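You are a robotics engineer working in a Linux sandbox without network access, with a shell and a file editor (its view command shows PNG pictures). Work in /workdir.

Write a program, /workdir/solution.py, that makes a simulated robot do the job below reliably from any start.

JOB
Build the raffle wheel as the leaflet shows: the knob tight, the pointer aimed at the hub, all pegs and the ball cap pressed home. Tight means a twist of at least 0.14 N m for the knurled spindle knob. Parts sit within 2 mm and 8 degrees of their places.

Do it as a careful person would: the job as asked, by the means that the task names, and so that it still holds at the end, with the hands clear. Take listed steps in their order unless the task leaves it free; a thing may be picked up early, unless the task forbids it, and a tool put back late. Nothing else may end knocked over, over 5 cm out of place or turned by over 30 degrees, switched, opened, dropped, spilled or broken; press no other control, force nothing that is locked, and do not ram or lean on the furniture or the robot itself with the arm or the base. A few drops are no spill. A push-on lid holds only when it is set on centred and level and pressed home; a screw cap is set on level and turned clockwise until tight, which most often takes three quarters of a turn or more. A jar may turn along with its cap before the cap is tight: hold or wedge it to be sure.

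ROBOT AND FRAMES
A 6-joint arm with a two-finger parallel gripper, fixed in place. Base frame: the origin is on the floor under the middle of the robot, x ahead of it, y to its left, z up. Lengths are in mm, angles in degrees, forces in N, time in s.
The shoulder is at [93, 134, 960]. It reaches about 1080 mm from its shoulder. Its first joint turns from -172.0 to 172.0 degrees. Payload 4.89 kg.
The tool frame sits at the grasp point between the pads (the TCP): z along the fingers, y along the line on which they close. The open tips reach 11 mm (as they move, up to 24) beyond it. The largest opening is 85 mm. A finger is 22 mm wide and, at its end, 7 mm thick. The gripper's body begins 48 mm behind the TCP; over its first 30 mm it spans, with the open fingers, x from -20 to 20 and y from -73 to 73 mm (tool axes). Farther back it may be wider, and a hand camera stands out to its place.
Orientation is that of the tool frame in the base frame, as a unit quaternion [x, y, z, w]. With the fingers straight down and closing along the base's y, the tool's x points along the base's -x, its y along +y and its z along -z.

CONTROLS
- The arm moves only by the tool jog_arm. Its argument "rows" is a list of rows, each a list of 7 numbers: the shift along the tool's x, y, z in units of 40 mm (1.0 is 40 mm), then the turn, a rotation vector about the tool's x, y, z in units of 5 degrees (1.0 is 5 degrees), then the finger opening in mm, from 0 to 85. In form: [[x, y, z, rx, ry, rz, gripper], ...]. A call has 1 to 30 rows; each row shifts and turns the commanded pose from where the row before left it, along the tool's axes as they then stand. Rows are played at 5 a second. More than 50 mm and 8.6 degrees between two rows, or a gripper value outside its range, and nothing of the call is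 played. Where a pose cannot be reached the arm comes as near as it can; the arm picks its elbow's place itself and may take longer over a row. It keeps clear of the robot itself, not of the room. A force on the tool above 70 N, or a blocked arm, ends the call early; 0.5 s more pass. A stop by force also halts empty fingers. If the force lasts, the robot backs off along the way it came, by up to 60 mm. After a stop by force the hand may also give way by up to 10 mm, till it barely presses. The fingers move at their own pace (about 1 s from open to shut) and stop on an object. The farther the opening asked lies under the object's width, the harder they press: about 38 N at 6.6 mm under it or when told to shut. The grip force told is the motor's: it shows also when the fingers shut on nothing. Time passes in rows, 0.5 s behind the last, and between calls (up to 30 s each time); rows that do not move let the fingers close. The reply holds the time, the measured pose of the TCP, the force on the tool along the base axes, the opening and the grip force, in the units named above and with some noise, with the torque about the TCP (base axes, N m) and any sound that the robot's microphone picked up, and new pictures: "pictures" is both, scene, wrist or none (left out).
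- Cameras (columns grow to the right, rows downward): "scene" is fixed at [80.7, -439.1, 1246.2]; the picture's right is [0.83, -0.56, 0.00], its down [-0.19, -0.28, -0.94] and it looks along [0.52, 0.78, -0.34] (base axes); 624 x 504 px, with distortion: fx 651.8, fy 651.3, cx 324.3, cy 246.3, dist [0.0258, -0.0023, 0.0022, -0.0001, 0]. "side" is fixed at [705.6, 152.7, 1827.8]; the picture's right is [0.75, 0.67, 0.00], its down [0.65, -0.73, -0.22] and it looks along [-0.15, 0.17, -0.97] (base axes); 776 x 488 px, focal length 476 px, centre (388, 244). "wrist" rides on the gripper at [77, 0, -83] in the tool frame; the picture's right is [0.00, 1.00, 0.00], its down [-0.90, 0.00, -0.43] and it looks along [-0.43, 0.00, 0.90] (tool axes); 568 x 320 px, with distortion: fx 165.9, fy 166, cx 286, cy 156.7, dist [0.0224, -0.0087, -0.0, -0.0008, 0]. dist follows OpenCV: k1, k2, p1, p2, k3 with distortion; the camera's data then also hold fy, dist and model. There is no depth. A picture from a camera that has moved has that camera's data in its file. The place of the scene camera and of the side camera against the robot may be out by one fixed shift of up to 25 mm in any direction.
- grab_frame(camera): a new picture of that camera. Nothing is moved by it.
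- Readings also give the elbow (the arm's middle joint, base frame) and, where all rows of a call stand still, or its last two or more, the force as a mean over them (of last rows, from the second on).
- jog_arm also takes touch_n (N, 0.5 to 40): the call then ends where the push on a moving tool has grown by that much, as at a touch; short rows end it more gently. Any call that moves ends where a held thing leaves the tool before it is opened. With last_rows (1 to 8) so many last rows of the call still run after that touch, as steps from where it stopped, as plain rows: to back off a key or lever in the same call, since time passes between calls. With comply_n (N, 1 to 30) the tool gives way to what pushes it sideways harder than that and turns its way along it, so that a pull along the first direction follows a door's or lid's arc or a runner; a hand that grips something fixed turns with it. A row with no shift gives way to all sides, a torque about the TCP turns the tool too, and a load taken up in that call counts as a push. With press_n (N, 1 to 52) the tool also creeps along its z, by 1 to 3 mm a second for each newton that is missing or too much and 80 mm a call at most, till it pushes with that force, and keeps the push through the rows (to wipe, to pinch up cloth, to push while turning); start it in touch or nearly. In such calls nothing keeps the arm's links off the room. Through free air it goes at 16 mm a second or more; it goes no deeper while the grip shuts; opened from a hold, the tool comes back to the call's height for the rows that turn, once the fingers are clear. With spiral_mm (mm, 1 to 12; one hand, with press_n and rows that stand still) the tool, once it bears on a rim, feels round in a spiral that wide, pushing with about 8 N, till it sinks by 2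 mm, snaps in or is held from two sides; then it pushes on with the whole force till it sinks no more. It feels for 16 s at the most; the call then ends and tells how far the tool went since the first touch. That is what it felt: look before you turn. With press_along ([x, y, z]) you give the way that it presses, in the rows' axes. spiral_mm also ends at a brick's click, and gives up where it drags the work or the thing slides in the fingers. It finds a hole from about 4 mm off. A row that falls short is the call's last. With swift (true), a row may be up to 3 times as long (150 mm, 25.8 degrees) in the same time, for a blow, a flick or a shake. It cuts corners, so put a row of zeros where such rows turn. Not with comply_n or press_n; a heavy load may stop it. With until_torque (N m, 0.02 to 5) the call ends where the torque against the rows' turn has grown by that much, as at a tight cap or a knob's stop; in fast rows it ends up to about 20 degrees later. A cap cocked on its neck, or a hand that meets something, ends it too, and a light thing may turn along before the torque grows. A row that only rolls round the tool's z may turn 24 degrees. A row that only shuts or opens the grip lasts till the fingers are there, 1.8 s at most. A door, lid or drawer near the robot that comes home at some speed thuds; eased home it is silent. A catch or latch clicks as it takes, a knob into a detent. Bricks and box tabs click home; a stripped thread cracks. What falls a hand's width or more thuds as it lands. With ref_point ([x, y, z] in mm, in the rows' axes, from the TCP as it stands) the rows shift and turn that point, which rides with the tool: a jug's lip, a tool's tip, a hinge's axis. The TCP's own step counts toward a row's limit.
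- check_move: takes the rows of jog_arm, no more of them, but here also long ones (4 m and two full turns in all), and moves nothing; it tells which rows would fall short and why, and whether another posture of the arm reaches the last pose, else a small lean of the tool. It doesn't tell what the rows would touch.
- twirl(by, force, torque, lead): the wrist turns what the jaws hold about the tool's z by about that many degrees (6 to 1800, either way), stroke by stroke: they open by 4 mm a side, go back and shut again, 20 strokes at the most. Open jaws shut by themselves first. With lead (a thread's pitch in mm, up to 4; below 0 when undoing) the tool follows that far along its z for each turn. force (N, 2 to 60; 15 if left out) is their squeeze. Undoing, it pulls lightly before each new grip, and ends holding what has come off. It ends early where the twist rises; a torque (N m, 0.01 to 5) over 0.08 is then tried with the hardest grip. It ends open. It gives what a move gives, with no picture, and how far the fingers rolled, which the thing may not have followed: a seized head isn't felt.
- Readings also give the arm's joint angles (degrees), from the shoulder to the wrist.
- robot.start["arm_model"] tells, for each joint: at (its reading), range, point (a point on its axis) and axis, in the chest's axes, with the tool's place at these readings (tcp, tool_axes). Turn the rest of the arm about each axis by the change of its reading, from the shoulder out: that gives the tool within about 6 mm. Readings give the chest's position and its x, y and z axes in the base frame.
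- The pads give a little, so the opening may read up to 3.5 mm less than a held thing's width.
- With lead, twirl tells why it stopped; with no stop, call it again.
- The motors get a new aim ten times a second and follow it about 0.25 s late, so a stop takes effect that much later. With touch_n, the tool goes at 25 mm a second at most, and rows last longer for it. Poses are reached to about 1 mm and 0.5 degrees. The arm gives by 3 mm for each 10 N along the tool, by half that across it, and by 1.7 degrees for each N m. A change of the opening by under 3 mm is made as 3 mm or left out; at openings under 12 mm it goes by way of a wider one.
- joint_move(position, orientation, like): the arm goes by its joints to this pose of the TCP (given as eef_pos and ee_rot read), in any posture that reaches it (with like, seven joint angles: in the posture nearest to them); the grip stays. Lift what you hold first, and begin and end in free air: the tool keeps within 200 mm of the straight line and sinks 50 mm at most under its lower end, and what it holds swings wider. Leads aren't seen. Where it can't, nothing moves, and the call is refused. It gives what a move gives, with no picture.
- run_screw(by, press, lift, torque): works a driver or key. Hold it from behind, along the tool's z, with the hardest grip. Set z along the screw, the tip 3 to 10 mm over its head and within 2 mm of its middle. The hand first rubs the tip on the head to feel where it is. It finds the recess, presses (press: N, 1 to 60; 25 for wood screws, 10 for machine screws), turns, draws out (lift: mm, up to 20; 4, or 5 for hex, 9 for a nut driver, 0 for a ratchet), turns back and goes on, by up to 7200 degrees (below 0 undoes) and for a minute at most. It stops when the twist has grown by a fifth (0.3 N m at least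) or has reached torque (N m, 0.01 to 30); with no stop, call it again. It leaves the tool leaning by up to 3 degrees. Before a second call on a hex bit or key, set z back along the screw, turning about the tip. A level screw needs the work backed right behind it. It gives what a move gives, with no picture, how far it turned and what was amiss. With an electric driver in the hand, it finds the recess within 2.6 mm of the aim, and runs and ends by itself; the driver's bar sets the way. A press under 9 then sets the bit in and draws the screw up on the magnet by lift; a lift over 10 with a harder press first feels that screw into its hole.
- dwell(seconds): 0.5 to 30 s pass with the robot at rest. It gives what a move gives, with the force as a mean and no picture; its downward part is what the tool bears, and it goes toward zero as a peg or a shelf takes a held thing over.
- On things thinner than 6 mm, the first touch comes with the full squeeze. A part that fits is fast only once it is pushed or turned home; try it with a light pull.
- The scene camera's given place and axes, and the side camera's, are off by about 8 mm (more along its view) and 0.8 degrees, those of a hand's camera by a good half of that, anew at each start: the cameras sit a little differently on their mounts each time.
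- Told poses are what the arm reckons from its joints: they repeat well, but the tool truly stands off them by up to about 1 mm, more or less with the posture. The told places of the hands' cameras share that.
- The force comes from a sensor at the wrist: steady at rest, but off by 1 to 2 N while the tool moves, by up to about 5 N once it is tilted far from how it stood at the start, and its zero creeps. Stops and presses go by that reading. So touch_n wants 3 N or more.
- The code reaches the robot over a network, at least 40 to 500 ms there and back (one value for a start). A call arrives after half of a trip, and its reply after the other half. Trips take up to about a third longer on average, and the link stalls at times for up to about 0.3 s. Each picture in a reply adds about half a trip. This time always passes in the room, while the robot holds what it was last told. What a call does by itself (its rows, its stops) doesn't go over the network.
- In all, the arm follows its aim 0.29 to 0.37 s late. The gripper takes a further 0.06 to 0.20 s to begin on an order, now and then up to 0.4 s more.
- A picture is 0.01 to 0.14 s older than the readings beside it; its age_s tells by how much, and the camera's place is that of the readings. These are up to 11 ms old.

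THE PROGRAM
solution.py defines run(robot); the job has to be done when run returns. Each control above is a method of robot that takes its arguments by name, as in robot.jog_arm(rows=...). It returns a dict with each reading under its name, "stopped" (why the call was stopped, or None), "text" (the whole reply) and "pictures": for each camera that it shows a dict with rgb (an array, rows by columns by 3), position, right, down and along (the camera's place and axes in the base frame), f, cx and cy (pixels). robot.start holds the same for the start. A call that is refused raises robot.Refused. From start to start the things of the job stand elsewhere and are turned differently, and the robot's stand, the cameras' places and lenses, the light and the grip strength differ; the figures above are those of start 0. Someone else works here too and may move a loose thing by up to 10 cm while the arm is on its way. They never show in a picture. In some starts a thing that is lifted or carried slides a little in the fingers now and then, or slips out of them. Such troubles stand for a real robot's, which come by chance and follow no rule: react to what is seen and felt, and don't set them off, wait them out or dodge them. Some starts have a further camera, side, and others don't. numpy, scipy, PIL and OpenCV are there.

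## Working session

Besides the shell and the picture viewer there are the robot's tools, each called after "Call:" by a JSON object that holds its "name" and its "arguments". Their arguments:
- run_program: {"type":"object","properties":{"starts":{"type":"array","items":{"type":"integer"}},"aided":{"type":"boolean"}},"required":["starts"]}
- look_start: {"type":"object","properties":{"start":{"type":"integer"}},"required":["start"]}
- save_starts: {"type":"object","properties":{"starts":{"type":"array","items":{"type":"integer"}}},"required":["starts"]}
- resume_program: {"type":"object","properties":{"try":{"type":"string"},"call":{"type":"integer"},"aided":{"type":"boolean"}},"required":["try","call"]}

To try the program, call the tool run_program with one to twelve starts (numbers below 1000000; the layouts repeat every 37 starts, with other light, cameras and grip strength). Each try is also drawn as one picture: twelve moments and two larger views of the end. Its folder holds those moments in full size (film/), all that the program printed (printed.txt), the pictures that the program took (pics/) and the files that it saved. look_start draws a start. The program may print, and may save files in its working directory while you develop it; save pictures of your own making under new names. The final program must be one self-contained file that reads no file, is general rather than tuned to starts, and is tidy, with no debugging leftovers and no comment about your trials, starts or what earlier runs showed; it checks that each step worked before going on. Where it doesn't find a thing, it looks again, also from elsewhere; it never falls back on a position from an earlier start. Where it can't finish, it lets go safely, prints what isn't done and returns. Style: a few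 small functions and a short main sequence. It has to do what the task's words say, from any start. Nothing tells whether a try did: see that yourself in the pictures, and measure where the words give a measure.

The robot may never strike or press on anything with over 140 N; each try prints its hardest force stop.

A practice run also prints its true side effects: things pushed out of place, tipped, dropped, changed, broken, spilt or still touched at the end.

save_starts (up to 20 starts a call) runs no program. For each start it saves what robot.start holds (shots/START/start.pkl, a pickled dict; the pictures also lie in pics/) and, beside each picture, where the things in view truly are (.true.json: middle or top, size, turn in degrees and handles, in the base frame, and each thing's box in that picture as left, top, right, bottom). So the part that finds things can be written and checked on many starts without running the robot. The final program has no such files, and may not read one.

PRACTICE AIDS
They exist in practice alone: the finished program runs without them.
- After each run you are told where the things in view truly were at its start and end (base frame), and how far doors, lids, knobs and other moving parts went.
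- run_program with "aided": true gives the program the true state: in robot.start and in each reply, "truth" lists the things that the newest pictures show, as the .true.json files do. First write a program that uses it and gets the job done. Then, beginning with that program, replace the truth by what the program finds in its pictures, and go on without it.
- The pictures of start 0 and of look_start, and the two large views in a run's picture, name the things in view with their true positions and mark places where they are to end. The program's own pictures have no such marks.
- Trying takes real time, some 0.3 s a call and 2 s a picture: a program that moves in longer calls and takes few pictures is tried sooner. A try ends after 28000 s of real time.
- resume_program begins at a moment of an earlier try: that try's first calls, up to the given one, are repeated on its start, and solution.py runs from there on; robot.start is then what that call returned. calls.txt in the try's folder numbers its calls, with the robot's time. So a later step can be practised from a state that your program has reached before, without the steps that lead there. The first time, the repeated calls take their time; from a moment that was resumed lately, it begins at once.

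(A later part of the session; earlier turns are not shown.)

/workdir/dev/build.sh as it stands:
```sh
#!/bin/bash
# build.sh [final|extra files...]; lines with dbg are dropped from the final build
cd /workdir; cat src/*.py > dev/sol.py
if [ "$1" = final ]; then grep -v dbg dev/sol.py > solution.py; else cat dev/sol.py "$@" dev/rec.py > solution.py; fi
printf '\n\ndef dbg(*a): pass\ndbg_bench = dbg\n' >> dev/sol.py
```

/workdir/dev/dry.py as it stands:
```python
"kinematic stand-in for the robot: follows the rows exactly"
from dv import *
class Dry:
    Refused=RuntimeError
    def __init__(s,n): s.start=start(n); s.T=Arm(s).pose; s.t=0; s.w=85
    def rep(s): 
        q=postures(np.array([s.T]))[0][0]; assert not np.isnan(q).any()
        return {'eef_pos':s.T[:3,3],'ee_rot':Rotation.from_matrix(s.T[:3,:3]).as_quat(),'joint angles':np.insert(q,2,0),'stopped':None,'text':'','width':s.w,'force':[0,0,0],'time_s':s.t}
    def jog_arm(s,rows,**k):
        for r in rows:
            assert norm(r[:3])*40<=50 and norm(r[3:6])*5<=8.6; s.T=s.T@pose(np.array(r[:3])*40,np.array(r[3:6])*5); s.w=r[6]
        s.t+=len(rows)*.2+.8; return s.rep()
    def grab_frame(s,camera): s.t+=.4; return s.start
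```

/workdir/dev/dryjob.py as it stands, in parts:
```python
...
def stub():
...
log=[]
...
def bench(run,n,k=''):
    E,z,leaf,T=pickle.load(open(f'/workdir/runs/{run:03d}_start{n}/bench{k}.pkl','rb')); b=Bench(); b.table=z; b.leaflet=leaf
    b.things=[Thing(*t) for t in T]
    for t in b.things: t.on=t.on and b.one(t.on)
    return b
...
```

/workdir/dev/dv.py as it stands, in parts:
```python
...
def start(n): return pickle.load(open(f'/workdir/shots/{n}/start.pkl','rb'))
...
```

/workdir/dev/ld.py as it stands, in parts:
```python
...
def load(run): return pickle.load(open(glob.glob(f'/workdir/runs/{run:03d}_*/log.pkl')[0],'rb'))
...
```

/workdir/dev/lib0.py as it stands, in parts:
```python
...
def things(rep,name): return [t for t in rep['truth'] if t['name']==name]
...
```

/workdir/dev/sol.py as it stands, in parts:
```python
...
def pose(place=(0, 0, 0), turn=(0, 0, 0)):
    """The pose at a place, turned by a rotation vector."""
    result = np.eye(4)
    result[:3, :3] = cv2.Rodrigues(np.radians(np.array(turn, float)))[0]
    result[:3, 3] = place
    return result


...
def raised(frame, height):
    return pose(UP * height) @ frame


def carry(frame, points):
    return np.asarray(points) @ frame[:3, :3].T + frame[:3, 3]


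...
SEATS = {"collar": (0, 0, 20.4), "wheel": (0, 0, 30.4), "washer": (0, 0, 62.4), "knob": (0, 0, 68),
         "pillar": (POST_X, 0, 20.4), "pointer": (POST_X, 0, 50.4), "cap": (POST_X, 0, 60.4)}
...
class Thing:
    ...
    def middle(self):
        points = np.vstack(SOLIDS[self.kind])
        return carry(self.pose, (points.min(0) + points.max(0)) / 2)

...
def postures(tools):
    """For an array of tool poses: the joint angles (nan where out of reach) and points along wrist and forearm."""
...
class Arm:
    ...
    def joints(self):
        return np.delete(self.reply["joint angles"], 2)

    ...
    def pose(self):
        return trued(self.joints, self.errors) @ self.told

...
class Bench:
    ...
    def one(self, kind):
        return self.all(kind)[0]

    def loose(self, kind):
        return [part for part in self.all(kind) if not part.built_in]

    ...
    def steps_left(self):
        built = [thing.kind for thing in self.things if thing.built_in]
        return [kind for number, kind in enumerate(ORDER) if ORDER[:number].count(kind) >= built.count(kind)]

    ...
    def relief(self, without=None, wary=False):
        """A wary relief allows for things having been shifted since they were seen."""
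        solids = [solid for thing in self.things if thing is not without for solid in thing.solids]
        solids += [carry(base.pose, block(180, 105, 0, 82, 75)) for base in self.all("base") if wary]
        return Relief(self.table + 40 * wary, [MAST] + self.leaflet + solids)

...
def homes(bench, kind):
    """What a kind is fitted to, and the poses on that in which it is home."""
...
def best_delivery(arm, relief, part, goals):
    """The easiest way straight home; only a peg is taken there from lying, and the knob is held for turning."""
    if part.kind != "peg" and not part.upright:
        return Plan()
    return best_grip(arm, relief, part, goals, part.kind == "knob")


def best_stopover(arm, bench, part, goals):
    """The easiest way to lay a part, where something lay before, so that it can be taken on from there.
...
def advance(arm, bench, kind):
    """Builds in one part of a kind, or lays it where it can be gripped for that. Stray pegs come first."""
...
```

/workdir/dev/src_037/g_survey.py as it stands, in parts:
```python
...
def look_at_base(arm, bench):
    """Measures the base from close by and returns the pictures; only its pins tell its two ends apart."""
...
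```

```bash
cd /workdir; cat runs/037_start363/printed.txt; ls runs/037_start363; wc -l runs/037_start363/calls.txt; sed -n 1,5p runs/037_start363/calls.txt | cut -c1-200; grep -n "stopover\|cost\|SETBACK\|nudge" runs/038_start363/dbg.txt | cut -c1-200
```

```text
Setback: the washer is not where it was
Setback: there is no free way for the arm
Setback: there is no free way for the arm
Setback: there is no free way for the arm
Setback: there is no free way for the arm
Setback: there is no free way for the arm
Setback: there was no room to grip the peg
The raffle wheel is built.
calls.txt
film
film.png
pics
printed.txt
solution.py
1363 runs/037_start363/calls.txt
1 4.5 s jog_arm
2 4.7 s grab_frame
3 8.3 s jog_arm
4 8.5 s grab_frame
5 10.3 s jog_arm
29:[106 219] collar [828.79 393.73 755.79] False cost 14.66
43:[127 254] wheel [-22.44 547.99 766.79] False cost 8.81
55:[148 289] washer [557.53 470.74 753.29] False cost 12.23
70:[170 321] knob [745.41 488.27 760.79] False cost 10.32
84:[195 520] peg [815.94 567.12 756.79] True cost inf
85:[195 520]  stopover 159.24
91:[207 556] peg [532.72 623.34 756.79] True cost inf
92:[207 556]  stopover inf
93:[207 556] peg [532.22 591.44 756.79] True cost inf
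94:[207 556]  stopover 353.53
100:[219 592] peg [532.72 623.34 756.79] True cost inf
101:[219 592]  stopover inf
102:[219 592] peg [617.69 437.13 756.79] True cost 126.78
175:[310 717] peg [532.72 623.34 756.79] True cost inf
176:[310 717]  stopover inf
177:[310 717] peg [-21.9  547.17 756.79] True cost 126.07
214:[356 784] peg [532.72 623.34 756.79] True cost inf
215:[356 784]  stopover inf
216:[356 784] peg [745.42 488.46 756.79] True cost 131.32
239:[386 839] peg [532.72 623.34 756.79] True cost inf
240:[386 839]  stopover inf
241:[386 839] peg [663.47 557.85 773.29] False cost 21.8
274:[430 904] peg [532.72 623.34 756.79] True cost inf
275:[430 904]  stopover inf
276:[430 904] peg [618.32 604.84 773.29] False cost 25.65
298:[460 954] peg [532.72 623.34 756.79] True cost inf
299:[460 954]  stopover inf
300:[460 954] peg [709.31 604.16 773.29] False cost 23.05
335:[506 1018] peg [532.72 623.34 756.79] True cost inf
336:[506 1018]  stopover inf
337:[506 1018] peg [617.86 558.08 773.29] False cost 19.94
358:[535 1064] peg [532.72 623.34 756.79] True cost inf
359:[535 1064]  stopover inf
360:[535 1064] peg [618.35 650.42 773.29] False cost 22.46
394:[580 1129] peg [532.72 623.34 756.79] True cost inf
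395:[580 1129]  stopover inf
396:[580 1129] peg [571.45 557.77 773.29] False cost 22.04
416:[608 1173] peg [532.72 623.34 756.79] True cost inf
417:[608 1173]  stopover inf
418:[608 1173] peg [664.41 650.32 773.29] False cost 25.25
451:[652 1235] peg [532.72 623.34 756.79] True cost inf
452:[652 1235]  stopover inf
453:[652 1235] peg [664.21 604.23 773.29] False cost 26.17
473:[680 1278] peg [532.72 623.34 756.79] True cost inf
474:[680 1278]  stopover inf
475:[680 1278]  nudge (array([522.05, 654.04, 777.79]), array([536.82, 611.54, 777.79]), array([-0.94, -0.33, -0.  ]))
476:[684 1298] SETBACK there was no room to grip the peg
491:[730 1380] peg [539.22 589.42 756.79] True cost inf
492:[730 1380]  stopover inf
493:[730 1380]  nudge (array([526.14, 620.5 , 777.79]), array([531.89, 575.87, 777.79]), array([ 0.99,  0.13, -0.  ]))
494:[734 1398] SETBACK there was no room to grip the peg
509:[780 1482] peg [541.64 553.71 756.79] True cost inf
510:[780 1482]  stopover 361.22
516:[792 1513] peg [618.5  439.42 756.79] True cost 126.03
563:[851 1595] pillar [561.96 376.54 765.79] False cost 45.75
577:[874 1632] pointer [693.3  468.2  755.79] False cost 40.61
591:[895 1666] cap [710.9  420.48 762.28] False cost 45.11
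```

View /workdir/runs/037_start363/film.png

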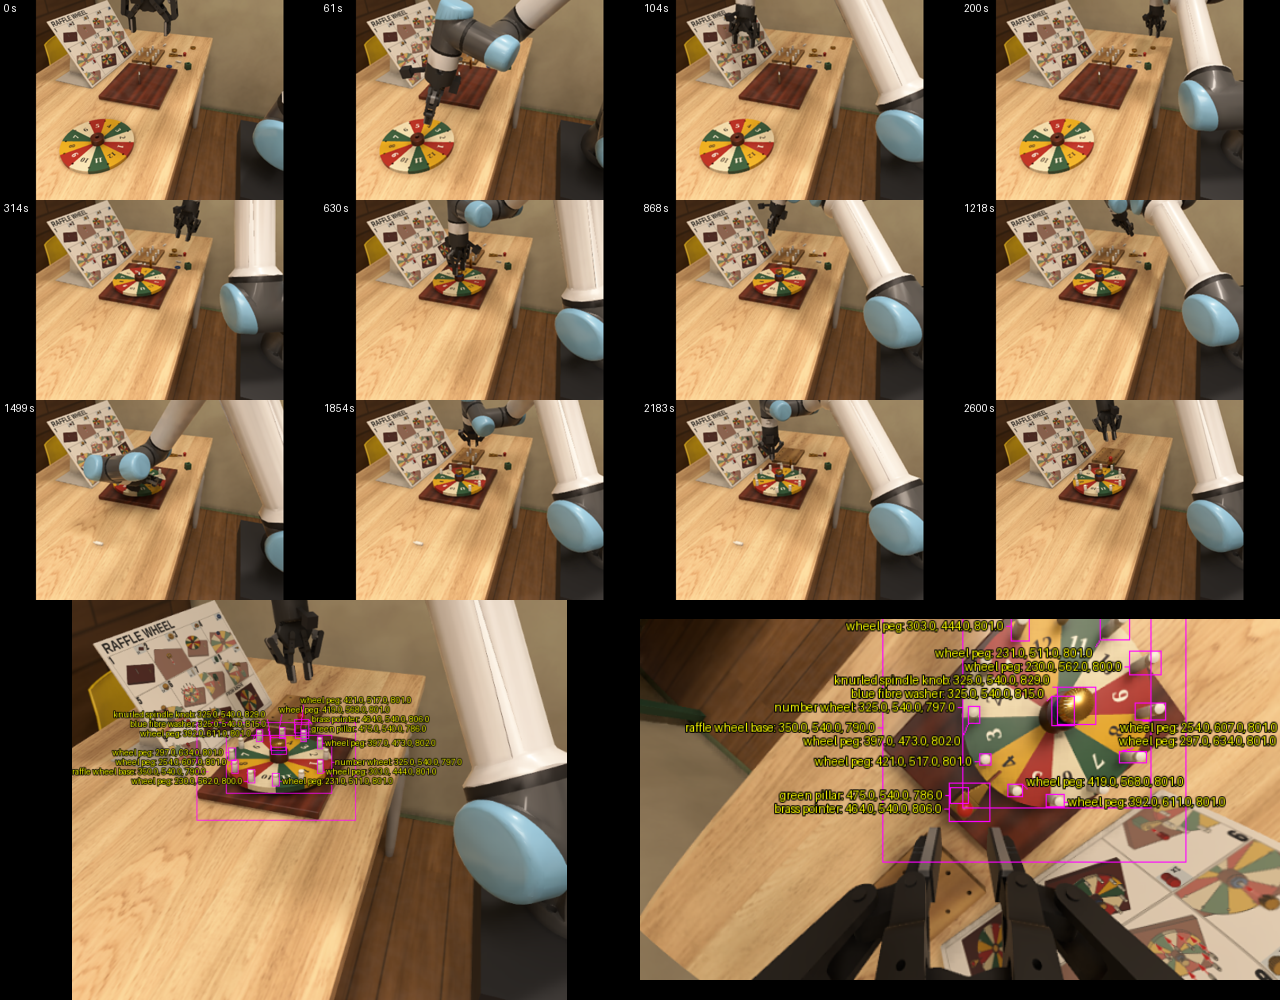

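```bash
cd /workdir; cat /tmp/dj.py; cat > /tmp/nw2.py <<'E'
import sys,glob; sys.path.insert(0,'/workdir/dev')
from dryjob import *
# for every loose part of recorded benches: is the approach of the chosen plan (76 mm above) within reach?
import numpy as np
bad=0;tot=0
for run,n,k in [(38,363,''),(38,363,1),(38,356,1),(38,356,'')]:
    try: b=bench(run,n,k)
    except Exception as e: print('no',run,n,k); continue
    arm=Arm(Dry(n%37))
    if not b.one('wheel').built_in:
        base=b.one('base')
        for kind in ('collar','wheel','washer','knob'):
            t=b.loose(kind)[0]; b.vacated.append(t.middle); t.pose=base.pose@pose(SEATS[kind]); t.on=base
    holder,seats=homes(b,'peg')
    for part in b.loose('peg'):
        if not part.lying or norm(part.middle[:2])<780: continue
        out=[]
        for seed in range(5):
            sol.CHANCE=np.random.default_rng(seed)
            plan=best_delivery(arm,b.relief(without=part),part,holder.pose@seats)
            if plan.cost==np.inf: plan=best_stopover(arm,b,part,holder.pose@seats)
            if plan.cost==np.inf: out.append('none'); continue
            t=part.pose@plan.grip
            out.append((round(plan.cost),[round(float(postures(raised(t,h)[None])[0][0,2]),1) for h in (70,76,80)]))
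        print(run,n,k,part.middle.round(),out,flush=True)
E
time python /tmp/nw2.py
```

```text
import sys,time,os,traceback; sys.path.insert(0,'/workdir/dev')
from dryjob import *
import dryjob
stub()
def job(n,b,seed):
    r=Dry(n%37); arm=Arm(r); sol.CHANCE=np.random.default_rng(seed); errs=[]
    for _ in range(40):
        if not b.steps_left(): break
        try: advance(arm,b,b.steps_left()[0])
        except Setback as e:
            tb=e.__traceback__; names=[]; 
            while tb.tb_next: tb=tb.tb_next; names.append(tb.tb_frame.f_code.co_name)
            g=tb.tb_frame.f_locals.get('goal'); errs.append((str(e)[:16],b.steps_left()[0],names[-3:-1],None if g is None else (g[:3,3].round(),g[:3,2],postures(g[None])[0][0].round()),arm.joints.round()))
            if isinstance(e,NoWay): pickle.dump((b,g,arm.reply,arm.held,arm.opening),open(f'/tmp/noway_{n}_{seed}.pkl','wb'))
            if arm.held or len(errs)>2 or 'room' in str(e): break
    print(n,n%37,seed,len(b.steps_left()),*errs,flush=True)
for d in sys.argv[2:]:
    run,n=map(int,d.split(':'))
    for seed in range(int(sys.argv[1])): job(n,bench(run,n),seed)
38 363  [816. 567. 757.] [(173, [36.0, 35.7, 35.6]), (173, [36.0, 35.7, 35.6]), (170, [36.0, 35.7, 35.6]), (170, [36.0, 35.7, 35.6]), (169, [36.0, 35.7, 35.6])]
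38 363  [532. 591. 757.] [(262, [93.8, 93.7, 93.6]), (263, [93.8, 93.7, 93.6]), (261, [93.8, 93.7, 93.6]), (258, [93.8, 93.7, 93.6]), (261, [93.8, 93.7, 93.6])]
38 363  [533. 623. 757.] [(377, [75.2, 75.0, 74.8]), (376, [75.2, 75.0, 74.8]), (382, [75.2, 75.0, 74.8]), (380, [75.2, 75.0, 74.8]), (378, [75.2, 75.0, 74.8])]
38 363 1 [539. 589. 757.] ['none', 'none', 'none', 'none', 'none']
38 356 1 [691. 392. 757.] [(121, [98.8, 98.7, 98.6]), (120, [98.8, 98.7, 98.6]), (122, [98.8, 98.7, 98.6]), (121, [98.8, 98.7, 98.6]), (120, [98.8, 98.7, 98.6])]
38 356 1 [745. 379. 757.] [(181, [10.7, nan, nan]), (182, [10.7, nan, nan]), (179, [10.7, nan, nan]), (179, [10.7, nan, nan]), (184, [10.7, nan, nan])]
38 356  [691. 393. 757.] [(120, [98.7, 98.5, 98.5]), (122, [98.7, 98.5, 98.5]), (122, [98.7, 98.5, 98.5]), (122, [98.7, 98.5, 98.5]), (120, [98.7, 98.5, 98.5])]
38 356  [745. 379. 757.] [(185, [10.1, nan, nan]), (185, [10.1, nan, nan]), (185, [10.1, nan, nan]), (183, [10.1, nan, nan]), (186, [10.1, nan, nan])]
real	2m0.766s
user	1m55.381s
sys	0m5.469s
```

```bash
cd /workdir; ls runs/037_start363/pics | wc -l; ls runs/037_start363/pics | head -6; cat runs/037_start363/pics/$(ls runs/037_start363/pics | grep json | sed -n 5p); echo; awk '$2>560 && $2<900' runs/037_start363/calls.txt | awk '{printf "%s:%s:%s ", $1,$2,substr($4,1,4)}'
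```

```text
832
000_scene.json
000_scene.png
000_side.json
000_side.png
000_wrist.json
000_wrist.png
{"position": [606.1, 152.0, 1156.5], "right": [-0.9313, -0.3642, -0.0043], "down": [-0.3544, 0.9035, 0.2412], "along": [-0.084, 0.2262, -0.9705], "f": 165.9, "cx": 286.0, "cy": 156.7, "fy": 166.0, "dist": [0.0224, -0.0087, -0.0, -0.0008, 0], "model": "radial", "age_s": 0.096}
250:566.9:twir 251:567.9:jog_ 252:629.6:twir 253:630.6:jog_ 254:643.6:twir 255:644.6:jog_ 256:646.3:jog_ 257:658.2:jog_ 258:658.4:grab 259:659.8:jog_ 260:660.0:grab 261:662.0:jog_ 262:664.6:jog_ 263:666.2:jog_ 264:667.9:jog_ 265:671.4:jog_ 266:673.8:jog_ 267:675.2:jog_ 268:676.8:jog_ 269:686.1:jog_ 270:687.2:jog_ 271:688.8:jog_ 272:691.9:jog_ 273:692.1:grab 274:693.9:jog_ 275:694.1:grab 276:696.8:jog_ 277:697.0:grab 278:698.9:jog_ 279:699.1:grab 280:701.0:jog_ 281:701.2:grab 282:703.0:jog_ 283:703.2:grab 284:705.9:jog_ 285:706.1:grab 286:707.5:jog_ 287:707.7:grab 288:711.2:jog_ 289:711.5:grab 290:717.2:jog_ 291:717.5:grab 292:720.3:jog_ 293:720.5:grab 294:723.5:jog_ 295:723.7:grab 296:726.7:jog_ 297:727.0:grab 298:729.0:jog_ 299:729.2:grab 300:731.1:jog_ 301:731.3:grab 302:733.9:jog_ 303:734.1:grab 304:736.2:jog_ 305:736.4:grab 306:738.3:jog_ 307:738.5:grab 308:740.7:jog_ 309:741.0:grab 310:757.5:jog_ 311:757.7:grab 312:762.5:jog_ 313:762.7:grab 314:766.6:jog_ 315:766.9:grab 316:769.9:jog_ 317:770.1:grab 318:774.0:jog_ 319:774.2:grab 320:777.2:jog_ 321:777.4:grab 322:780.5:jog_ 323:780.7:grab 324:784.0:jog_ 325:784.2:grab 326:791.0:jog_ 327:791.3:grab 328:795.2:jog_ 329:795.4:grab 330:799.4:jog_ 331:799.6:grab 332:805.4:jog_ 333:805.7:grab 334:815.1:jog_ 335:816.3:jog_ 336:817.9:jog_ 337:822.4:jog_ 338:822.6:grab 339:825.1:jog_ 340:825.3:grab 341:827.1:jog_ 342:827.3:grab 343:828.9:jog_ 344:829.1:grab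 345:830.8:jog_ 346:831.0:grab 347:832.8:jog_ 348:833.0:grab 349:834.7:jog_ 350:834.9:grab 351:836.6:jog_ 352:836.8:grab 353:840.0:jog_ 354:840.2:grab 355:845.8:jog_ 356:846.0:grab 357:848.8:jog_ 358:849.1:grab 359:852.1:jog_ 360:852.3:grab 361:855.2:jog_ 362:855.4:grab 363:858.3:jog_ 364:858.5:grab 365:861.7:jog_ 366:861.9:grab 367:865.4:jog_ 368:865.6:grab 369:867.7:jog_ 370:867.9:grab 371:869.8:jog_ 372:870.0:grab 373:872.2:jog_ 374:872.4:grab 375:887.7:jog_ 376:887.9:grab 377:891.1:jog_ 378:891.4:grab 379:895.4:jog_ 380:895.6:grab 381:899.7:jog_ 382:899.9:grab 
```

```bash
cd /workdir; ls runs/037_start363/pics | grep json | sed -n 118,135p | tr '\n' ' '; python - <<'E'
import json,glob
calls=[l.split() for l in open('/workdir/runs/037_start363/calls.txt')]
g=[c for c in calls if c[3]=='grab_frame']
fs=sorted(glob.glob('/workdir/runs/037_start363/pics/*_wrist.json'))[1:]
print(len(g),len(fs))
prev=0
for c,f in zip(g,fs):
    n=int(c[0])
    if 255<n<640 and (n-prev>2 or n in(260,331,333)):
        d=json.load(open(f)); print(prev,c[:2],f[-14:],d['position'],d['along'])
    prev=n
E
```

```text
1289_wrist.json 1291_wrist.json 1296_wrist.json 1299_wrist.json 129_wrist.json 1302_wrist.json 1313_wrist.json 1315_wrist.json 1318_wrist.json 132_wrist.json 1351_wrist.json 1353_wrist.json 1358_wrist.json 135_wrist.json 1360_wrist.json 1363_wrist.json 1371_wrist.json 1373_wrist.json 413 413
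243 ['258', '658.4'] 238_wrist.json [-24.3, 422.7, 825.3] [-0.0034, 0.8227, -0.5683]
258 ['260', '660.0'] 240_wrist.json [449.8, 425.7, 985.0] [-0.4037, 0.4028, -0.8215]
260 ['273', '692.1'] 243_wrist.json [387.6, 405.0, 942.2] [-0.3999, 0.406, -0.8217]
329 ['331', '799.6'] 384_wrist.json [478.6, 539.4, 952.4] [0.4253, -0.0003, -0.9051]
331 ['333', '805.7'] 387_wrist.json [398.1, 538.8, 933.3] [0.4312, 0.0056, -0.9022]
333 ['338', '822.6'] 396_wrist.json [398.9, 538.4, 942.8] [0.4307, 0.0053, -0.9026]
398 ['403', '953.1'] 210_wrist.json [756.1, 687.4, 986.5] [-0.0328, -0.1481, -0.9884]
441 ['444', '1030.8'] 263_wrist.json [269.3, 594.7, 958.2] [0.2998, -0.3079, -0.903]
464 ['469', '1088.6'] 318_wrist.json [435.8, 422.5, 1157.1] [-0.1948, 0.1363, -0.9713]
529 ['532', '1220.2'] 387_wrist.json [422.2, 433.5, 1156.4] [-0.1972, 0.1271, -0.9721]
534 ['547', '1257.6'] 391_wrist.json [222.2, 541.5, 1156.9] [-0.2362, 0.0381, -0.971]
611 ['616', '1429.6'] 463_wrist.json [-28.9, 558.7, 1156.5] [-0.2324, -0.0667, -0.9704]
618 ['621', '1439.5'] 467_wrist.json [500.1, 452.0, 995.4] [-0.4254, 0.247, -0.8706]
621 ['637', '1476.1'] 469_wrist.json [261.1, 564.1, 989.4] [0.558, -0.1529, -0.8156]
```

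```bash
cd /workdir; python - <<'E'
import json,glob,os
calls=[l.split() for l in open('/workdir/runs/037_start363/calls.txt')]
g=[c for c in calls if c[3]=='grab_frame']
fs=sorted(glob.glob('/workdir/runs/037_start363/pics/*_wrist.json'),key=lambda f:int(os.path.basename(f).split('_')[0]))[1:]
prev=0
for c,f in zip(g,fs):
    n=int(c[0])
    if 255<n<660 and (n-prev>2 or n in(260,331,333,398,441,464,529,534,618)):
        d=json.load(open(f)); print(prev,c[:2],os.path.basename(f),d['position'],d['along'])
    prev=n
E
```

```text
243 ['258', '658.4'] 296_wrist.json [546.0, 595.2, 957.5] [0.0738, 0.0136, -0.9972]
258 ['260', '660.0'] 298_wrist.json [545.3, 594.8, 912.2] [0.0729, 0.0155, -0.9972]
260 ['273', '692.1'] 312_wrist.json [625.6, 29.2, 1156.7] [-0.0369, 0.2314, -0.9722]
329 ['331', '799.6'] 373_wrist.json [532.6, 631.2, 935.0] [0.0001, 0.1443, -0.9895]
331 ['333', '805.7'] 375_wrist.json [533.1, 613.4, 985.3] [-0.0003, -0.1466, -0.9892]
333 ['338', '822.6'] 381_wrist.json [606.3, 147.7, 1156.7] [-0.0861, 0.2149, -0.9728]
396 ['398', '934.5'] 443_wrist.json [589.4, 335.2, 959.0] [0.0711, 0.2695, -0.9604]
398 ['403', '953.1'] 448_wrist.json [619.0, 89.5, 1156.4] [-0.0635, 0.2231, -0.9728]
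439 ['441', '1022.3'] 488_wrist.json [815.6, 559.6, 933.6] [-0.0447, -0.1453, -0.9884]
441 ['444', '1030.8'] 491_wrist.json [724.6, 620.2, 960.4] [0.2466, -0.1432, -0.9585]
462 ['464', '1071.6'] 511_wrist.json [534.2, 613.5, 985.8] [0.041, -0.1435, -0.9888]
464 ['469', '1088.6'] 517_wrist.json [623.2, 28.8, 1156.0] [-0.0357, 0.2321, -0.972]
527 ['529', '1202.9'] 578_wrist.json [590.6, 334.4, 958.6] [0.0736, 0.2704, -0.96]
529 ['532', '1220.2'] 582_wrist.json [844.0, 559.1, 959.3] [0.0797, -0.0198, -0.9966]
532 ['534', '1221.8'] 584_wrist.json [844.8, 560.8, 912.3] [0.079, -0.0184, -0.9967]
534 ['547', '1257.6'] 597_wrist.json [-5.5, 562.0, 1156.9] [-0.2289, -0.0538, -0.9719]
611 ['616', '1429.6'] 669_wrist.json [621.8, 488.5, 825.2] [0.8243, 0.0071, -0.5662]
616 ['618', '1434.9'] 671_wrist.json [491.4, 452.7, 986.6] [-0.3998, 0.3967, -0.8263]
618 ['621', '1439.5'] 674_wrist.json [430.9, 433.8, 942.2] [-0.4031, 0.3927, -0.8267]
621 ['637', '1476.1'] 690_wrist.json [585.0, 315.2, 881.2] [0.2082, 0.7945, -0.5706]
639 ['644', '1486.2'] 697_wrist.json [585.4, 317.3, 825.3] [0.2083, 0.7942, -0.5707]
646 ['649', '1496.8'] 702_wrist.json [250.1, 471.7, 942.8] [0.5007, -0.2829, -0.818]
```

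```bash
cd /workdir; cat > /tmp/nw3.py <<'E'
import sys,time,os,traceback; sys.path.insert(0,'/workdir/dev')
from dryjob import *
import dryjob
stub()
def job(n,b,seed):
    r=Dry(n%37); arm=Arm(r); sol.CHANCE=rng=np.random.default_rng(seed); errs=[]
    for t in b.loose('peg'):
        t.score=rng.uniform(.6,.9)
        if t.lying: t.pose=pose(t.middle+np.r_[rng.normal(0,1.5,2),0],(0,0,rng.normal(0,4)))@pose(-t.middle)@t.pose
    for _ in range(11):
        if not b.steps_left(): break
        try: advance(arm,b,b.steps_left()[0])
        except Setback as e:
            tb=e.__traceback__; names=[]; 
            while tb.tb_next: tb=tb.tb_next; names.append(tb.tb_frame.f_code.co_name)
            g=tb.tb_frame.f_locals.get('goal'); errs.append((str(e)[:16],b.steps_left()[0],names[-3:-1],None if g is None else (g[:3,3].round(),g[:3,2],postures(g[None])[0][0].round()),arm.joints.round()))
            if isinstance(e,NoWay): pickle.dump((b,g,arm.reply,arm.held,arm.opening),open(f'/tmp/noway_{n}_{seed}.pkl','wb'))
            break
    print(n,n%37,seed,len(b.steps_left()),*errs,flush=True)
run,n=map(int,sys.argv[3].split(':'))
for seed in range(int(sys.argv[1]),int(sys.argv[2])): job(n,bench(run,n),seed)
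E
(timeout 560 python /tmp/nw3.py 0 8 38:363 > /tmp/o1 2>&1 &) ; timeout 560 python /tmp/nw3.py 8 16 38:363 > /tmp/o2 2>&1; cat /tmp/o1 /tmp/o2
```

```text
363 30 0 10
363 30 1 11
363 30 2 11
363 30 3 10
363 30 4 11
363 30 5 11
363 30 8 11
363 30 9 11
363 30 10 11
363 30 11 11
363 30 12 11
363 30 13 11
363 30 14 11
363 30 15 11
```

```bash
cd /workdir; cat > /tmp/nw4.py <<'E'
import sys,time,os,traceback; sys.path.insert(0,'/workdir/dev')
from dryjob import *
import dryjob
stub()
def job(n,b,seed):
    r=Dry(n%37); arm=Arm(r); sol.CHANCE=rng=np.random.default_rng(seed); errs=[]
    base=b.one('base')
    for kind in ('collar','wheel','washer','knob'):
        t=b.loose(kind)[0]; b.vacated.append(t.middle); t.pose=base.pose@pose(SEATS[kind]); t.on=base
    L=[t for t in b.loose('peg') if t.lying and t.middle[0]<600]
    for t in b.loose('peg'):
        if t.lying and t not in L: b.things.remove(t)
    for t in L:
        t.score=rng.uniform(.6,.9)
        t.pose=pose(t.middle+np.r_[rng.normal(0,3,2),0],(0,0,rng.normal(0,10)))@pose(-t.middle)@t.pose
    sh=pose(np.r_[rng.normal(0,6,2),0]); b.leaflet=[carry(sh,s) for s in b.leaflet]
    for _ in range(1):
        try: advance(arm,b,'peg')
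        except Setback as e:
            tb=e.__traceback__; names=[]; 
            while tb.tb_next: tb=tb.tb_next; names.append(tb.tb_frame.f_code.co_name)
            g=tb.tb_frame.f_locals.get('goal'); errs.append((str(e)[:16],b.steps_left()[0],names[-3:-1],None if g is None else (g[:3,3].round(),g[:3,2],postures(g[None])[0][0].round()),arm.joints.round()))
            if isinstance(e,NoWay): pickle.dump((b,g,arm.reply,arm.held,arm.opening),open(f'/tmp/noway_{n}_{seed}.pkl','wb'))
            break
    print(n,n%37,seed,log[-3:],*errs,flush=True)
run,n=map(int,sys.argv[3].split(':'))
Thing.__eq__=lambda a,b:a is b
for seed in range(int(sys.argv[1]),int(sys.argv[2])): job(n,bench(run,n),seed)
E
(timeout 500 python /tmp/nw4.py 0 14 38:363 > /tmp/o1 2>&1 &) ; timeout 500 python /tmp/nw4.py 14 28 38:363 > /tmp/o2 2>&1; cat /tmp/o1 /tmp/o2; grep -n LEAFLET_TOP src/*.py
```

```text
363 30 0 ['(inf)', 'S(382)', 'pegL-30']
363 30 1 ['(inf)', 'S(322)', 'pegL-30']
363 30 2 ['S(inf)', '(25)', 'peg-30']
363 30 3 ['(inf)', 'S(381)', 'pegL-30']
363 30 4 ['(inf)', 'S(351)', 'pegL-30']
363 30 5 ['(inf)', 'S(391)', 'pegL-15']
363 30 6 ['(inf)', 'S(380)', 'pegL-30']
363 30 7 ['(inf)', 'S(263)', 'pegL-15']
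363 30 8 ['(inf)', 'S(380)', 'pegL-30']
363 30 9 ['(inf)', 'S(288)', 'pegL-15']
363 30 10 ['(inf)', 'S(288)', 'pegL-15']
363 30 11 ['(inf)', 'S(424)', 'pegL-15']
363 30 12 ['S(inf)', '(23)', 'peg-30']
363 30 13 ['(inf)', 'S(278)', 'pegL-30']
363 30 14 ['(inf)', 'S(287)', 'pegL-15']
363 30 15 ['(inf)', 'S(266)', 'pegL-15']
363 30 16 ['(inf)', 'S(376)', 'pegL-30']
363 30 17 ['(inf)', 'S(320)', 'pegL-30']
363 30 18 ['(inf)', 'S(245)', 'pegL-30']
363 30 19 ['pegL-30', '(299)', 'pegL30']
363 30 20 ['S(inf)', '(23)', 'peg-30']
363 30 21 ['(inf)', 'S(263)', 'pegL-15']
363 30 22 ['(inf)', 'S(249)', 'pegL-30']
363 30 23 ['(inf)', 'S(347)', 'pegL-30']
363 30 24 ['(inf)', 'S(257)', 'pegL-30']
363 30 25 ['(inf)', 'S(359)', 'pegL-15']
363 30 26 ['(inf)', 'S(373)', 'pegL-30']
363 30 27 ['(inf)', 'S(377)', 'pegL-30']
src/e_spot.py:9:LEAFLET_TOP = 270
src/e_spot.py:150:    points = points[(points[:, 2] > 30) & (points[:, 2] < LEAFLET_TOP)]
src/e_spot.py:163:            for z in range(0, LEAFLET_TOP, 10)]
src/f_bench.py:12:        self.leaflet = [block(MAP_REACH, MAP_REACH, 0, self.table + LEAFLET_TOP)]  # anywhere, until it is found
src/g_survey.py:5:    place = carry(level(SHOULDER * (1, 1, 0), bearing), (radius, 0, bench.table + LEAFLET_TOP + 40))
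```

```bash
cd /workdir; printf '\nPATIENCE = 1300\n' > /tmp/xs.py; dev/build.sh /tmp/xs.py; tail -30 solution.py | head -40
```

```text
            s.put('start', {}, robot.start)

        def put(s, name, k, r):
            s.n += 1; s.t = r.get('time_s', s.t); r = dict(r); r['pictures'] = {c: {**p, 'rgb': cv2.imencode('.png', p['rgb'])[1]} for c, p in (r.get('pictures') or {}).items()}
            pickle.dump((name, k, r, [f.name for f in traceback.extract_stack()[-9:-2]]), s.f); s.f.flush()

        def __getattr__(s, name):
            def call(**k):
                f = sys._getframe()
                while f and not {'arm', 'bench'} <= set(f.f_locals): f = f.f_back
                if f:
                    a, b = f.f_locals['arm'], f.f_locals['bench']; T = b.things
                    pickle.dump((s.n + 1, a.errors, b.table, a.held and (a.held.kind, a.held.pose), [(t.kind, t.pose, t.score, T.index(t.on) if t.on in T else None) for t in T]), s.g); s.g.flush()
                r = getattr(robot, name)(**k); s.put(name, k, r); return r
            return call
    global dbg
    log = open('dbg.txt', 'w'); R = Rec()
    np.set_printoptions(suppress=True, precision=2, linewidth=200, legacy='1.25')
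    def dbg(*a): print(f'[{R.n} {R.t:.0f}]', *[round(x, 2) if isinstance(x, float) else x for x in a], file=log, flush=True)
    try:
        _run(R)
    except Exception:
        traceback.print_exc(file=sys.stdout)
    print('cpu', round(time.process_time()))


def dbg_bench(arm, bench, count=[0]):
    import pickle
    data = (arm.errors, bench.table, bench.leaflet, [(t.kind, t.pose, t.score, t.on and t.on.kind) for t in bench.things])
    pickle.dump(data, open(f'bench{count[0] or ""}.pkl', 'wb')); count[0] += 1
```

Call:
{"name": "resume_program", "arguments": {"try": "037_start363", "call": 271}}

```text
start 363: the program ran to its end; ended at 689 s after 0 calls; force stops 0; side effects: none; picture: runs/039_start363/film.png
truly, at the start (base frame, mm): raffle wheel base middle [350.0, 540.0, 790.0], turned 0.0 degrees; brass thrust collar middle [829.0, 396.0, 755.0], turned -120.0 degrees; number wheel middle [-22.0, 547.0, 766.0], turned -90.0 degrees; blue fibre washer middle [557.0, 471.0, 752.0], turned -42.0 degrees; green pillar middle [563.0, 377.0, 765.0], turned -143.0 degrees; brass pointer middle [692.0, 481.0, 755.0], turned 98.0 degrees; knurled spindle knob middle [745.0, 489.0, 760.0], turned 2.0 degrees; wheel peg middle [571.0, 559.0, 772.0], turned 0.0 degrees; wheel peg middle [617.0, 559.0, 772.0], turned 0.0 degrees; wheel peg middle [663.0, 559.0, 772.0], turned 0.0 degrees; wheel peg middle [618.0, 437.0, 756.0], turned 75.0 degrees; wheel peg middle [532.0, 591.0, 756.0], turned 14.0 degrees; wheel peg middle [617.0, 605.0, 772.0], turned 0.0 degrees; wheel peg middle [663.0, 605.0, 772.0], turned 0.0 degrees; wheel peg middle [709.0, 605.0, 772.0], turned 0.0 degrees; wheel peg middle [533.0, 623.0, 756.0], turned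 124.0 degrees
truly, at the end (base frame, mm): raffle wheel base middle [350.0, 540.0, 790.0], turned 0.0 degrees; brass thrust collar middle [325.0, 540.0, 776.0], turned -74.0 degrees; number wheel middle [325.0, 540.0, 797.0], turned -90.0 degrees; blue fibre washer middle [324.0, 540.0, 815.0], turned -10.0 degrees; green pillar middle [563.0, 377.0, 765.0], turned -143.0 degrees; brass pointer middle [692.0, 481.0, 755.0], turned 98.0 degrees; knurled spindle knob middle [325.0, 540.0, 829.0], turned 54.0 degrees; wheel peg middle [571.0, 559.0, 772.0], turned 0.0 degrees; wheel peg middle [617.0, 559.0, 772.0], turned 0.0 degrees; wheel peg middle [663.0, 559.0, 772.0], turned 0.0 degrees; wheel peg middle [618.0, 437.0, 756.0], turned 75.0 degrees; wheel peg middle [747.0, 490.0, 756.0], turned 90.0 degrees; wheel peg middle [617.0, 605.0, 772.0], turned 0.0 degrees; wheel peg middle [663.0, 605.0, 772.0], turned 0.0 degrees; wheel peg middle [709.0, 605.0, 772.0], turned 0.0 degrees; wheel peg middle [533.0, 623.0, 756.0], turned 124.0 degrees
Traceback (most recent call last):
  File "solution.py", line 1688, in run
    _run(R)
    ~~~~^^^
  File "solution.py", line 1637, in run
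    arm, bench = Arm(robot), Bench()
                 ~~~^^^^^^^
  File "solution.py", line 268, in __init__
    self.mount = inv(self.told) @ View(robot.start["pictures"]["wrist"]).pose  # the camera in the tool frame
                                       ~~~~~~~~~~~~~~~~~~~~~~~^^^^^^^^^
KeyError: 'wrist'
cpu 1
```

Call:
{"name": "resume_program", "arguments": {"try": "037_start363", "call": 273}}

```text
start 363: the program ran to its end; ended at 692 s after 0 calls; force stops 0; side effects: none; picture: runs/040_start363/film.png
truly, at the start (base frame, mm): raffle wheel base middle [350.0, 540.0, 790.0], turned 0.0 degrees; brass thrust collar middle [829.0, 396.0, 755.0], turned -120.0 degrees; number wheel middle [-22.0, 547.0, 766.0], turned -90.0 degrees; blue fibre washer middle [557.0, 471.0, 752.0], turned -42.0 degrees; green pillar middle [563.0, 377.0, 765.0], turned -143.0 degrees; brass pointer middle [692.0, 481.0, 755.0], turned 98.0 degrees; knurled spindle knob middle [745.0, 489.0, 760.0], turned 2.0 degrees; wheel peg middle [571.0, 559.0, 772.0], turned 0.0 degrees; wheel peg middle [617.0, 559.0, 772.0], turned 0.0 degrees; wheel peg middle [663.0, 559.0, 772.0], turned 0.0 degrees; wheel peg middle [618.0, 437.0, 756.0], turned 75.0 degrees; wheel peg middle [532.0, 591.0, 756.0], turned 14.0 degrees; wheel peg middle [617.0, 605.0, 772.0], turned 0.0 degrees; wheel peg middle [663.0, 605.0, 772.0], turned 0.0 degrees; wheel peg middle [709.0, 605.0, 772.0], turned 0.0 degrees; wheel peg middle [533.0, 623.0, 756.0], turned 124.0 degrees
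truly, at the end (base frame, mm): raffle wheel base middle [350.0, 540.0, 790.0], turned 0.0 degrees; number wheel middle [325.0, 540.0, 797.0], turned -90.0 degrees; blue fibre washer middle [324.0, 540.0, 815.0], turned -10.0 degrees; green pillar middle [563.0, 377.0, 765.0], turned -143.0 degrees; brass pointer middle [692.0, 481.0, 755.0], turned 98.0 degrees; knurled spindle knob middle [325.0, 540.0, 829.0], turned 54.0 degrees; wheel peg middle [571.0, 559.0, 772.0], turned 0.0 degrees; wheel peg middle [617.0, 559.0, 772.0], turned 0.0 degrees; wheel peg middle [663.0, 559.0, 772.0], turned 0.0 degrees; wheel peg middle [618.0, 437.0, 756.0], turned 75.0 degrees; wheel peg middle [747.0, 490.0, 756.0], turned 90.0 degrees; wheel peg middle [617.0, 605.0, 772.0], turned 0.0 degrees; wheel peg middle [663.0, 605.0, 772.0], turned 0.0 degrees; wheel peg middle [709.0, 605.0, 772.0], turned 0.0 degrees; wheel peg middle [533.0, 623.0, 756.0], turned 124.0 degrees; wheel peg middle [617.0, 651.0, 772.0], turned 0.0 degrees
Traceback (most recent call last):
  File "solution.py", line 1688, in run
    _run(R)
    ~~~~^^^
  File "solution.py", line 1642, in run
    get_bearings(arm, bench, len(setbacks))
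    ~~~~~~~~~~~~^^^^^^^^^^^^^^^^^^^^^^^^^^^
  File "solution.py", line 921, in get_bearings
    scene = arm.robot.start["pictures"]["scene"]
            ~~~~~~~~~~~~~~~~~~~~~~~~~~~^^^^^^^^^
KeyError: 'scene'
cpu 0
```

```bash
cd /workdir; cat dev/xres.py; sed -n 1,12p dev/rec.py; grep -n "def get_bearings" -A28 src/g_survey.py; grep -n "def survey" -A40 src/g_survey.py
```

```text
"xres.py run start call experiment.py : solution.py = program + restore(robot) with the state after that call + experiment"
import sys,os; sys.path.insert(0,'/workdir/dev')
from dv import *
run_,n,call=map(int,sys.argv[1:4]); R=Run(run_,n)
leaf=pickle.load(open(f'/workdir/runs/{run_:03d}_start{n}/bench.pkl','rb'))[2]
op=[e for e in R.L[:call+1] if e[0]=='jog_arm'][-1][1]['rows'][-1][6]
open('/tmp/restore.py','w').write(f'''

def restore(robot):
    import pickle
    (E, z, h, T), leaf, mount = pickle.loads({pickle.dumps((R.S[call+1],leaf,R.mount))!r})
    robot.start = robot.jog_arm(rows=[[0, 0, 0, 0, 0, 0, {op}]], pictures='both')
    arm, bench = Arm(robot), Bench(); arm.mount = mount
    arm.errors, arm.opening, arm.held = E, {op}, h and Thing(*h)
    arm.held_width = arm.reply['width']
    bench.table, bench.leaflet, bench.things = z, leaf, [Thing(*t[:3]) for t in T]
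    for t, u in zip(bench.things, T): t.on = None if u[3] is None else bench.things[u[3]]
    return arm, bench

''')
os.system(f'/workdir/dev/build.sh /tmp/restore.py {sys.argv[4]}')


_run = run


def run(robot):
    import pickle, traceback, sys, time

    class Rec:
        def __init__(s):
            s.n = -1; s.t = 0; s.f = open('rec.pkl', 'wb'); s.start = robot.start; s.Refused = robot.Refused; s.g = open('state.pkl', 'wb')
            s.put('start', {}, robot.start)
102:def get_bearings(arm, bench, attempt):
103-    """Finds base, wheel and leaflet, beginning where the scene camera looks, and calibrates the hand camera."""
104-    scene = arm.robot.start["pictures"]["scene"]
105-    eye, along = np.array(scene["position"]), np.array(scene["along"])
106-    aim = heading(eye + along * (bench.table - eye[2]) / along[2] - SHOULDER)
107-    bench.things = []
108-    if not any(locate(bench, [overview(arm, bench, aim + offset + 7 * attempt, 520)], "base", sure=0.2)
109-               for offset in (0, 20, -20, 40, -40, 60, -60, 80, -80)):
110-        raise Setback("the base was not found")
111-    views = place_camera(arm, sweep(arm, bench, attempt))
112-    locate_all(bench, views, ["base", "wheel"], sure=0.2)
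113-    bench.leaflet = find_leaflet(views, bench.table)
114-    calibrate(arm, bench)
115-
116-
117-def look_at_base(arm, bench):
118-    """Measures the base from close by and returns the pictures; only its pins tell its two ends apart."""
119-    def pins_seen(way):
120-        return sum(fit(views, Thing(pin, way), NEAR, SLIDING).score for pin in ("spindle", "post"))
121-
122-    base = bench.one("base")
123-    views = views_round(arm, bench, base.middle, 3)
124-    locate_all(bench, views, ["base"], sure=0.25)
125-    ways = [about(base.middle, np.r_[0, 0, 0, 0, 0, turn]) @ base.pose for turn in (0, 180)]
126-    dbg("ends", [pins_seen(way) for way in ways])
127-    bench.move(base, max(ways, key=pins_seen) @ inv(base.pose))
128-    return views
129-
130-
247:def survey(arm, bench, attempt):
248-    """Looks over the whole table, from other places at each attempt, and lists what is on it."""
249-    pegs_in, due = sum(peg.built_in for peg in bench.all("peg")), bench.steps_left()[0]
250-    views = sweep(arm, bench, attempt)
251-    locate_all(bench, views, ["base"], sure=0.3)
252-    base, close = bench.one("base"), look_at_base(arm, bench)
253-    bench.things = [thing for thing in bench.things if thing.kind in LARGE or thing.on is base]
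254-    if attempt and due != "peg":
255-        note_threaded_part(bench, close, due)
256-    views += close
257-    locate_all(bench, views, ["wheel", "rack"], sure=0.4)
258-    rack = bench.one("rack")
259-    row = heading(rack.middle - base.middle) + 25 * attempt
260-    for thing, radius, angles in ((base, 190, (90, 230, 290)), (rack, 150, (-144, -72, 0, 72, 144))):
261-        views += [look_at(arm, bench, carry(level(thing.middle, row + angle), (radius, 0, 0))) for angle in angles]
262-    note_pegs(bench, views, pegs_in)
263-    note_loose_parts(arm, bench, views, due if attempt else None)
264-    if attempt and bench.missing(due):
265-        hunt(arm, bench, views, due)
266-    dbg_bench(arm, bench)
267-
268-
```

```bash
cd /workdir; cat > /tmp/xs.py <<'E'

PATIENCE = 1150
_gb = get_bearings


def get_bearings(arm, bench, attempt):
    arm.robot.start["pictures"].update(scene=arm.robot.grab_frame(camera="scene")["pictures"]["scene"])
    _gb(arm, bench, attempt)
    base = bench.one("base")
    look_at_base(arm, bench)
    for kind in ("collar", "washer", "knob"):
        bench.things.append(Thing(kind, base.pose @ pose(SEATS[kind]), 1.0, base))
    bench.one("wheel").on = base
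    bench.vacated += [np.array([x, y, 756.0]) for x, y in ((829, 396), (-22, 547), (557, 471), (532, 591))]
E
dev/build.sh /tmp/xs.py; grep -n "class Thing" -A14 src/b_kit.py; grep -n "def calibrate" -A32 src/g_survey.py
```

```text
57:class Thing:
58-    kind: str
59-    pose: np.ndarray
60-    score: float = 0.0
61-    on: object = None  # the Thing that it is fitted to
62-
63-    @property
64-    def solids(self):
65-        sunk = self.kind == "peg" and self.on is not None
66-        return [carry(self.pose, solid) for solid in SOLIDS[self.kind][sunk:]]
67-
68-    @property
69-    def upright(self):
70-        return self.pose[2, 2] > 0.7
71-
78:def calibrate(arm, bench):
79-    """Measures the errors of camera and joints, and the table's height, from pictures of the lying wheel."""
80-    wheel, spread = bench.one("wheel"), np.repeat((40, 6, 0.3), (3, 3, 4))
81-    views = views_round(arm, bench, wheel.middle, 8)
82-    locate_all(bench, views[-1:], ["wheel"], sure=0.35)
83-
84-    def motion(guess):
85-        return about(wheel.middle, np.r_[guess[10:13], 0, 0, guess[13]])
86-
87-    def gaps(guess, matches):
88-        pixels = [misfit(view.correct(guess[:10]), matched, motion(guess)) for view, matched in zip(views, matches)]
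89-        return np.concatenate(pixels + 30 * [guess[:10] / spread])
90-
91-    for reach in (7, 4, 2.5, 1.5, 1.2):
92-        matches = [match(view.correct(arm.errors), wheel, reach) for view in views]
93-        best = least_squares(gaps, np.r_[arm.errors, np.zeros(4)], loss="soft_l1", f_scale=reach / 6, args=[matches]).x
94-        arm.errors, wheel.pose = best[:10], motion(best) @ wheel.pose
95-    dbg("cal", arm.errors.round(2), wheel.pose[2, 3], [round(float(fit([view], wheel, ()).score), 2) for view in views])
96-    if min(fit([view], wheel, ()).score for view in views) < 0.5:
97-        arm.errors = np.zeros(10)
98-        raise Setback("the pictures of the wheel do not agree")
99-    bench.table = bench.one("base").pose[2, 3] = wheel.pose[2, 3]
100-
101-
102-def get_bearings(arm, bench, attempt):
103-    """Finds base, wheel and leaflet, beginning where the scene camera looks, and calibrates the hand camera."""
104-    scene = arm.robot.start["pictures"]["scene"]
105-    eye, along = np.array(scene["position"]), np.array(scene["along"])
106-    aim = heading(eye + along * (bench.table - eye[2]) / along[2] - SHOULDER)
107-    bench.things = []
108-    if not any(locate(bench, [overview(arm, bench, aim + offset + 7 * attempt, 520)], "base", sure=0.2)
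109-               for offset in (0, 20, -20, 40, -40, 60, -60, 80, -80)):
110-        raise Setback("the base was not found")
```

```bash
cd /workdir; cp dev/final_037.py solution.py; sed -e 's/t.middle\[0\]<600\]/t.middle[0]<600 and t.middle[1]>610]/' -e 's/rng.normal(0,3,2)/rng.normal(0,1,2)/' -e 's/rng.normal(0,10)/rng.normal(0,3)/' -e 's/rng.normal(0,6,2)/rng.normal(0,4,2)/' /tmp/nw4.py > /tmp/nw5.py
sed -i 's/^    sh=pose/    b.things=[t for t in b.things if t.kind!="peg" or t in L or not t.lying]; b.vacated.append(np.array([532,591,756.]))\n    sh=pose/' /tmp/nw5.py
(timeout 550 python /tmp/nw5.py 0 14 38:363 > /tmp/o1 2>&1 &) ; timeout 550 python /tmp/nw5.py 14 28 38:363 > /tmp/o2 2>&1; cat /tmp/o1 /tmp/o2
```

```text
363 30 0 ['(inf)', 'S(378)', 'pegL-30']
363 30 1 ['(inf)', 'S(485)', 'pegL-30']
363 30 2 ['(inf)', 'S(374)', 'pegL-30']
363 30 3 ['(inf)', 'S(483)', 'pegL-30']
363 30 4 ['(inf)', 'S(382)', 'pegL-30']
363 30 5 ['(inf)', 'S(381)', 'pegL-30']
363 30 6 ['S(inf)', '(22)', 'peg-30']
363 30 7 ['(inf)', 'S(484)', 'pegL-30']
363 30 8 ['(inf)', 'S(381)', 'pegL-30']
363 30 9 ['(inf)', 'S(380)', 'pegL-30']
363 30 10 ['(inf)', 'S(377)', 'pegL-30']
363 30 11 ['S(inf)', '(22)', 'peg-30']
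363 30 12 ['S(inf)', '(23)', 'peg-30']
363 30 13 ['(inf)', 'S(501)', 'pegL-15']
363 30 14 ['(inf)', 'S(372)', 'pegL-30']
363 30 15 ['(inf)', 'S(480)', 'pegL-30']
363 30 16 ['(inf)', 'S(382)', 'pegL-30']
363 30 17 ['(inf)', 'S(480)', 'pegL-30']
363 30 18 ['(inf)', 'S(381)', 'pegL-30']
363 30 19 ['S(inf)', '(21)', 'peg-30']
363 30 20 ['S(inf)', '(22)', 'peg-30']
363 30 21 ['(inf)', 'S(380)', 'pegL-30']
363 30 22 ['(inf)', 'S(378)', 'pegL-30']
363 30 23 ['(inf)', 'S(377)', 'pegL-30']
363 30 24 ['S(inf)', '(24)', 'peg-30']
363 30 25 ['(inf)', 'S(370)', 'pegL-30']
363 30 26 ['S(inf)', '(22)', 'peg-30']
363 30 27 ['(inf)', 'S(486)', 'pegL-30']
```

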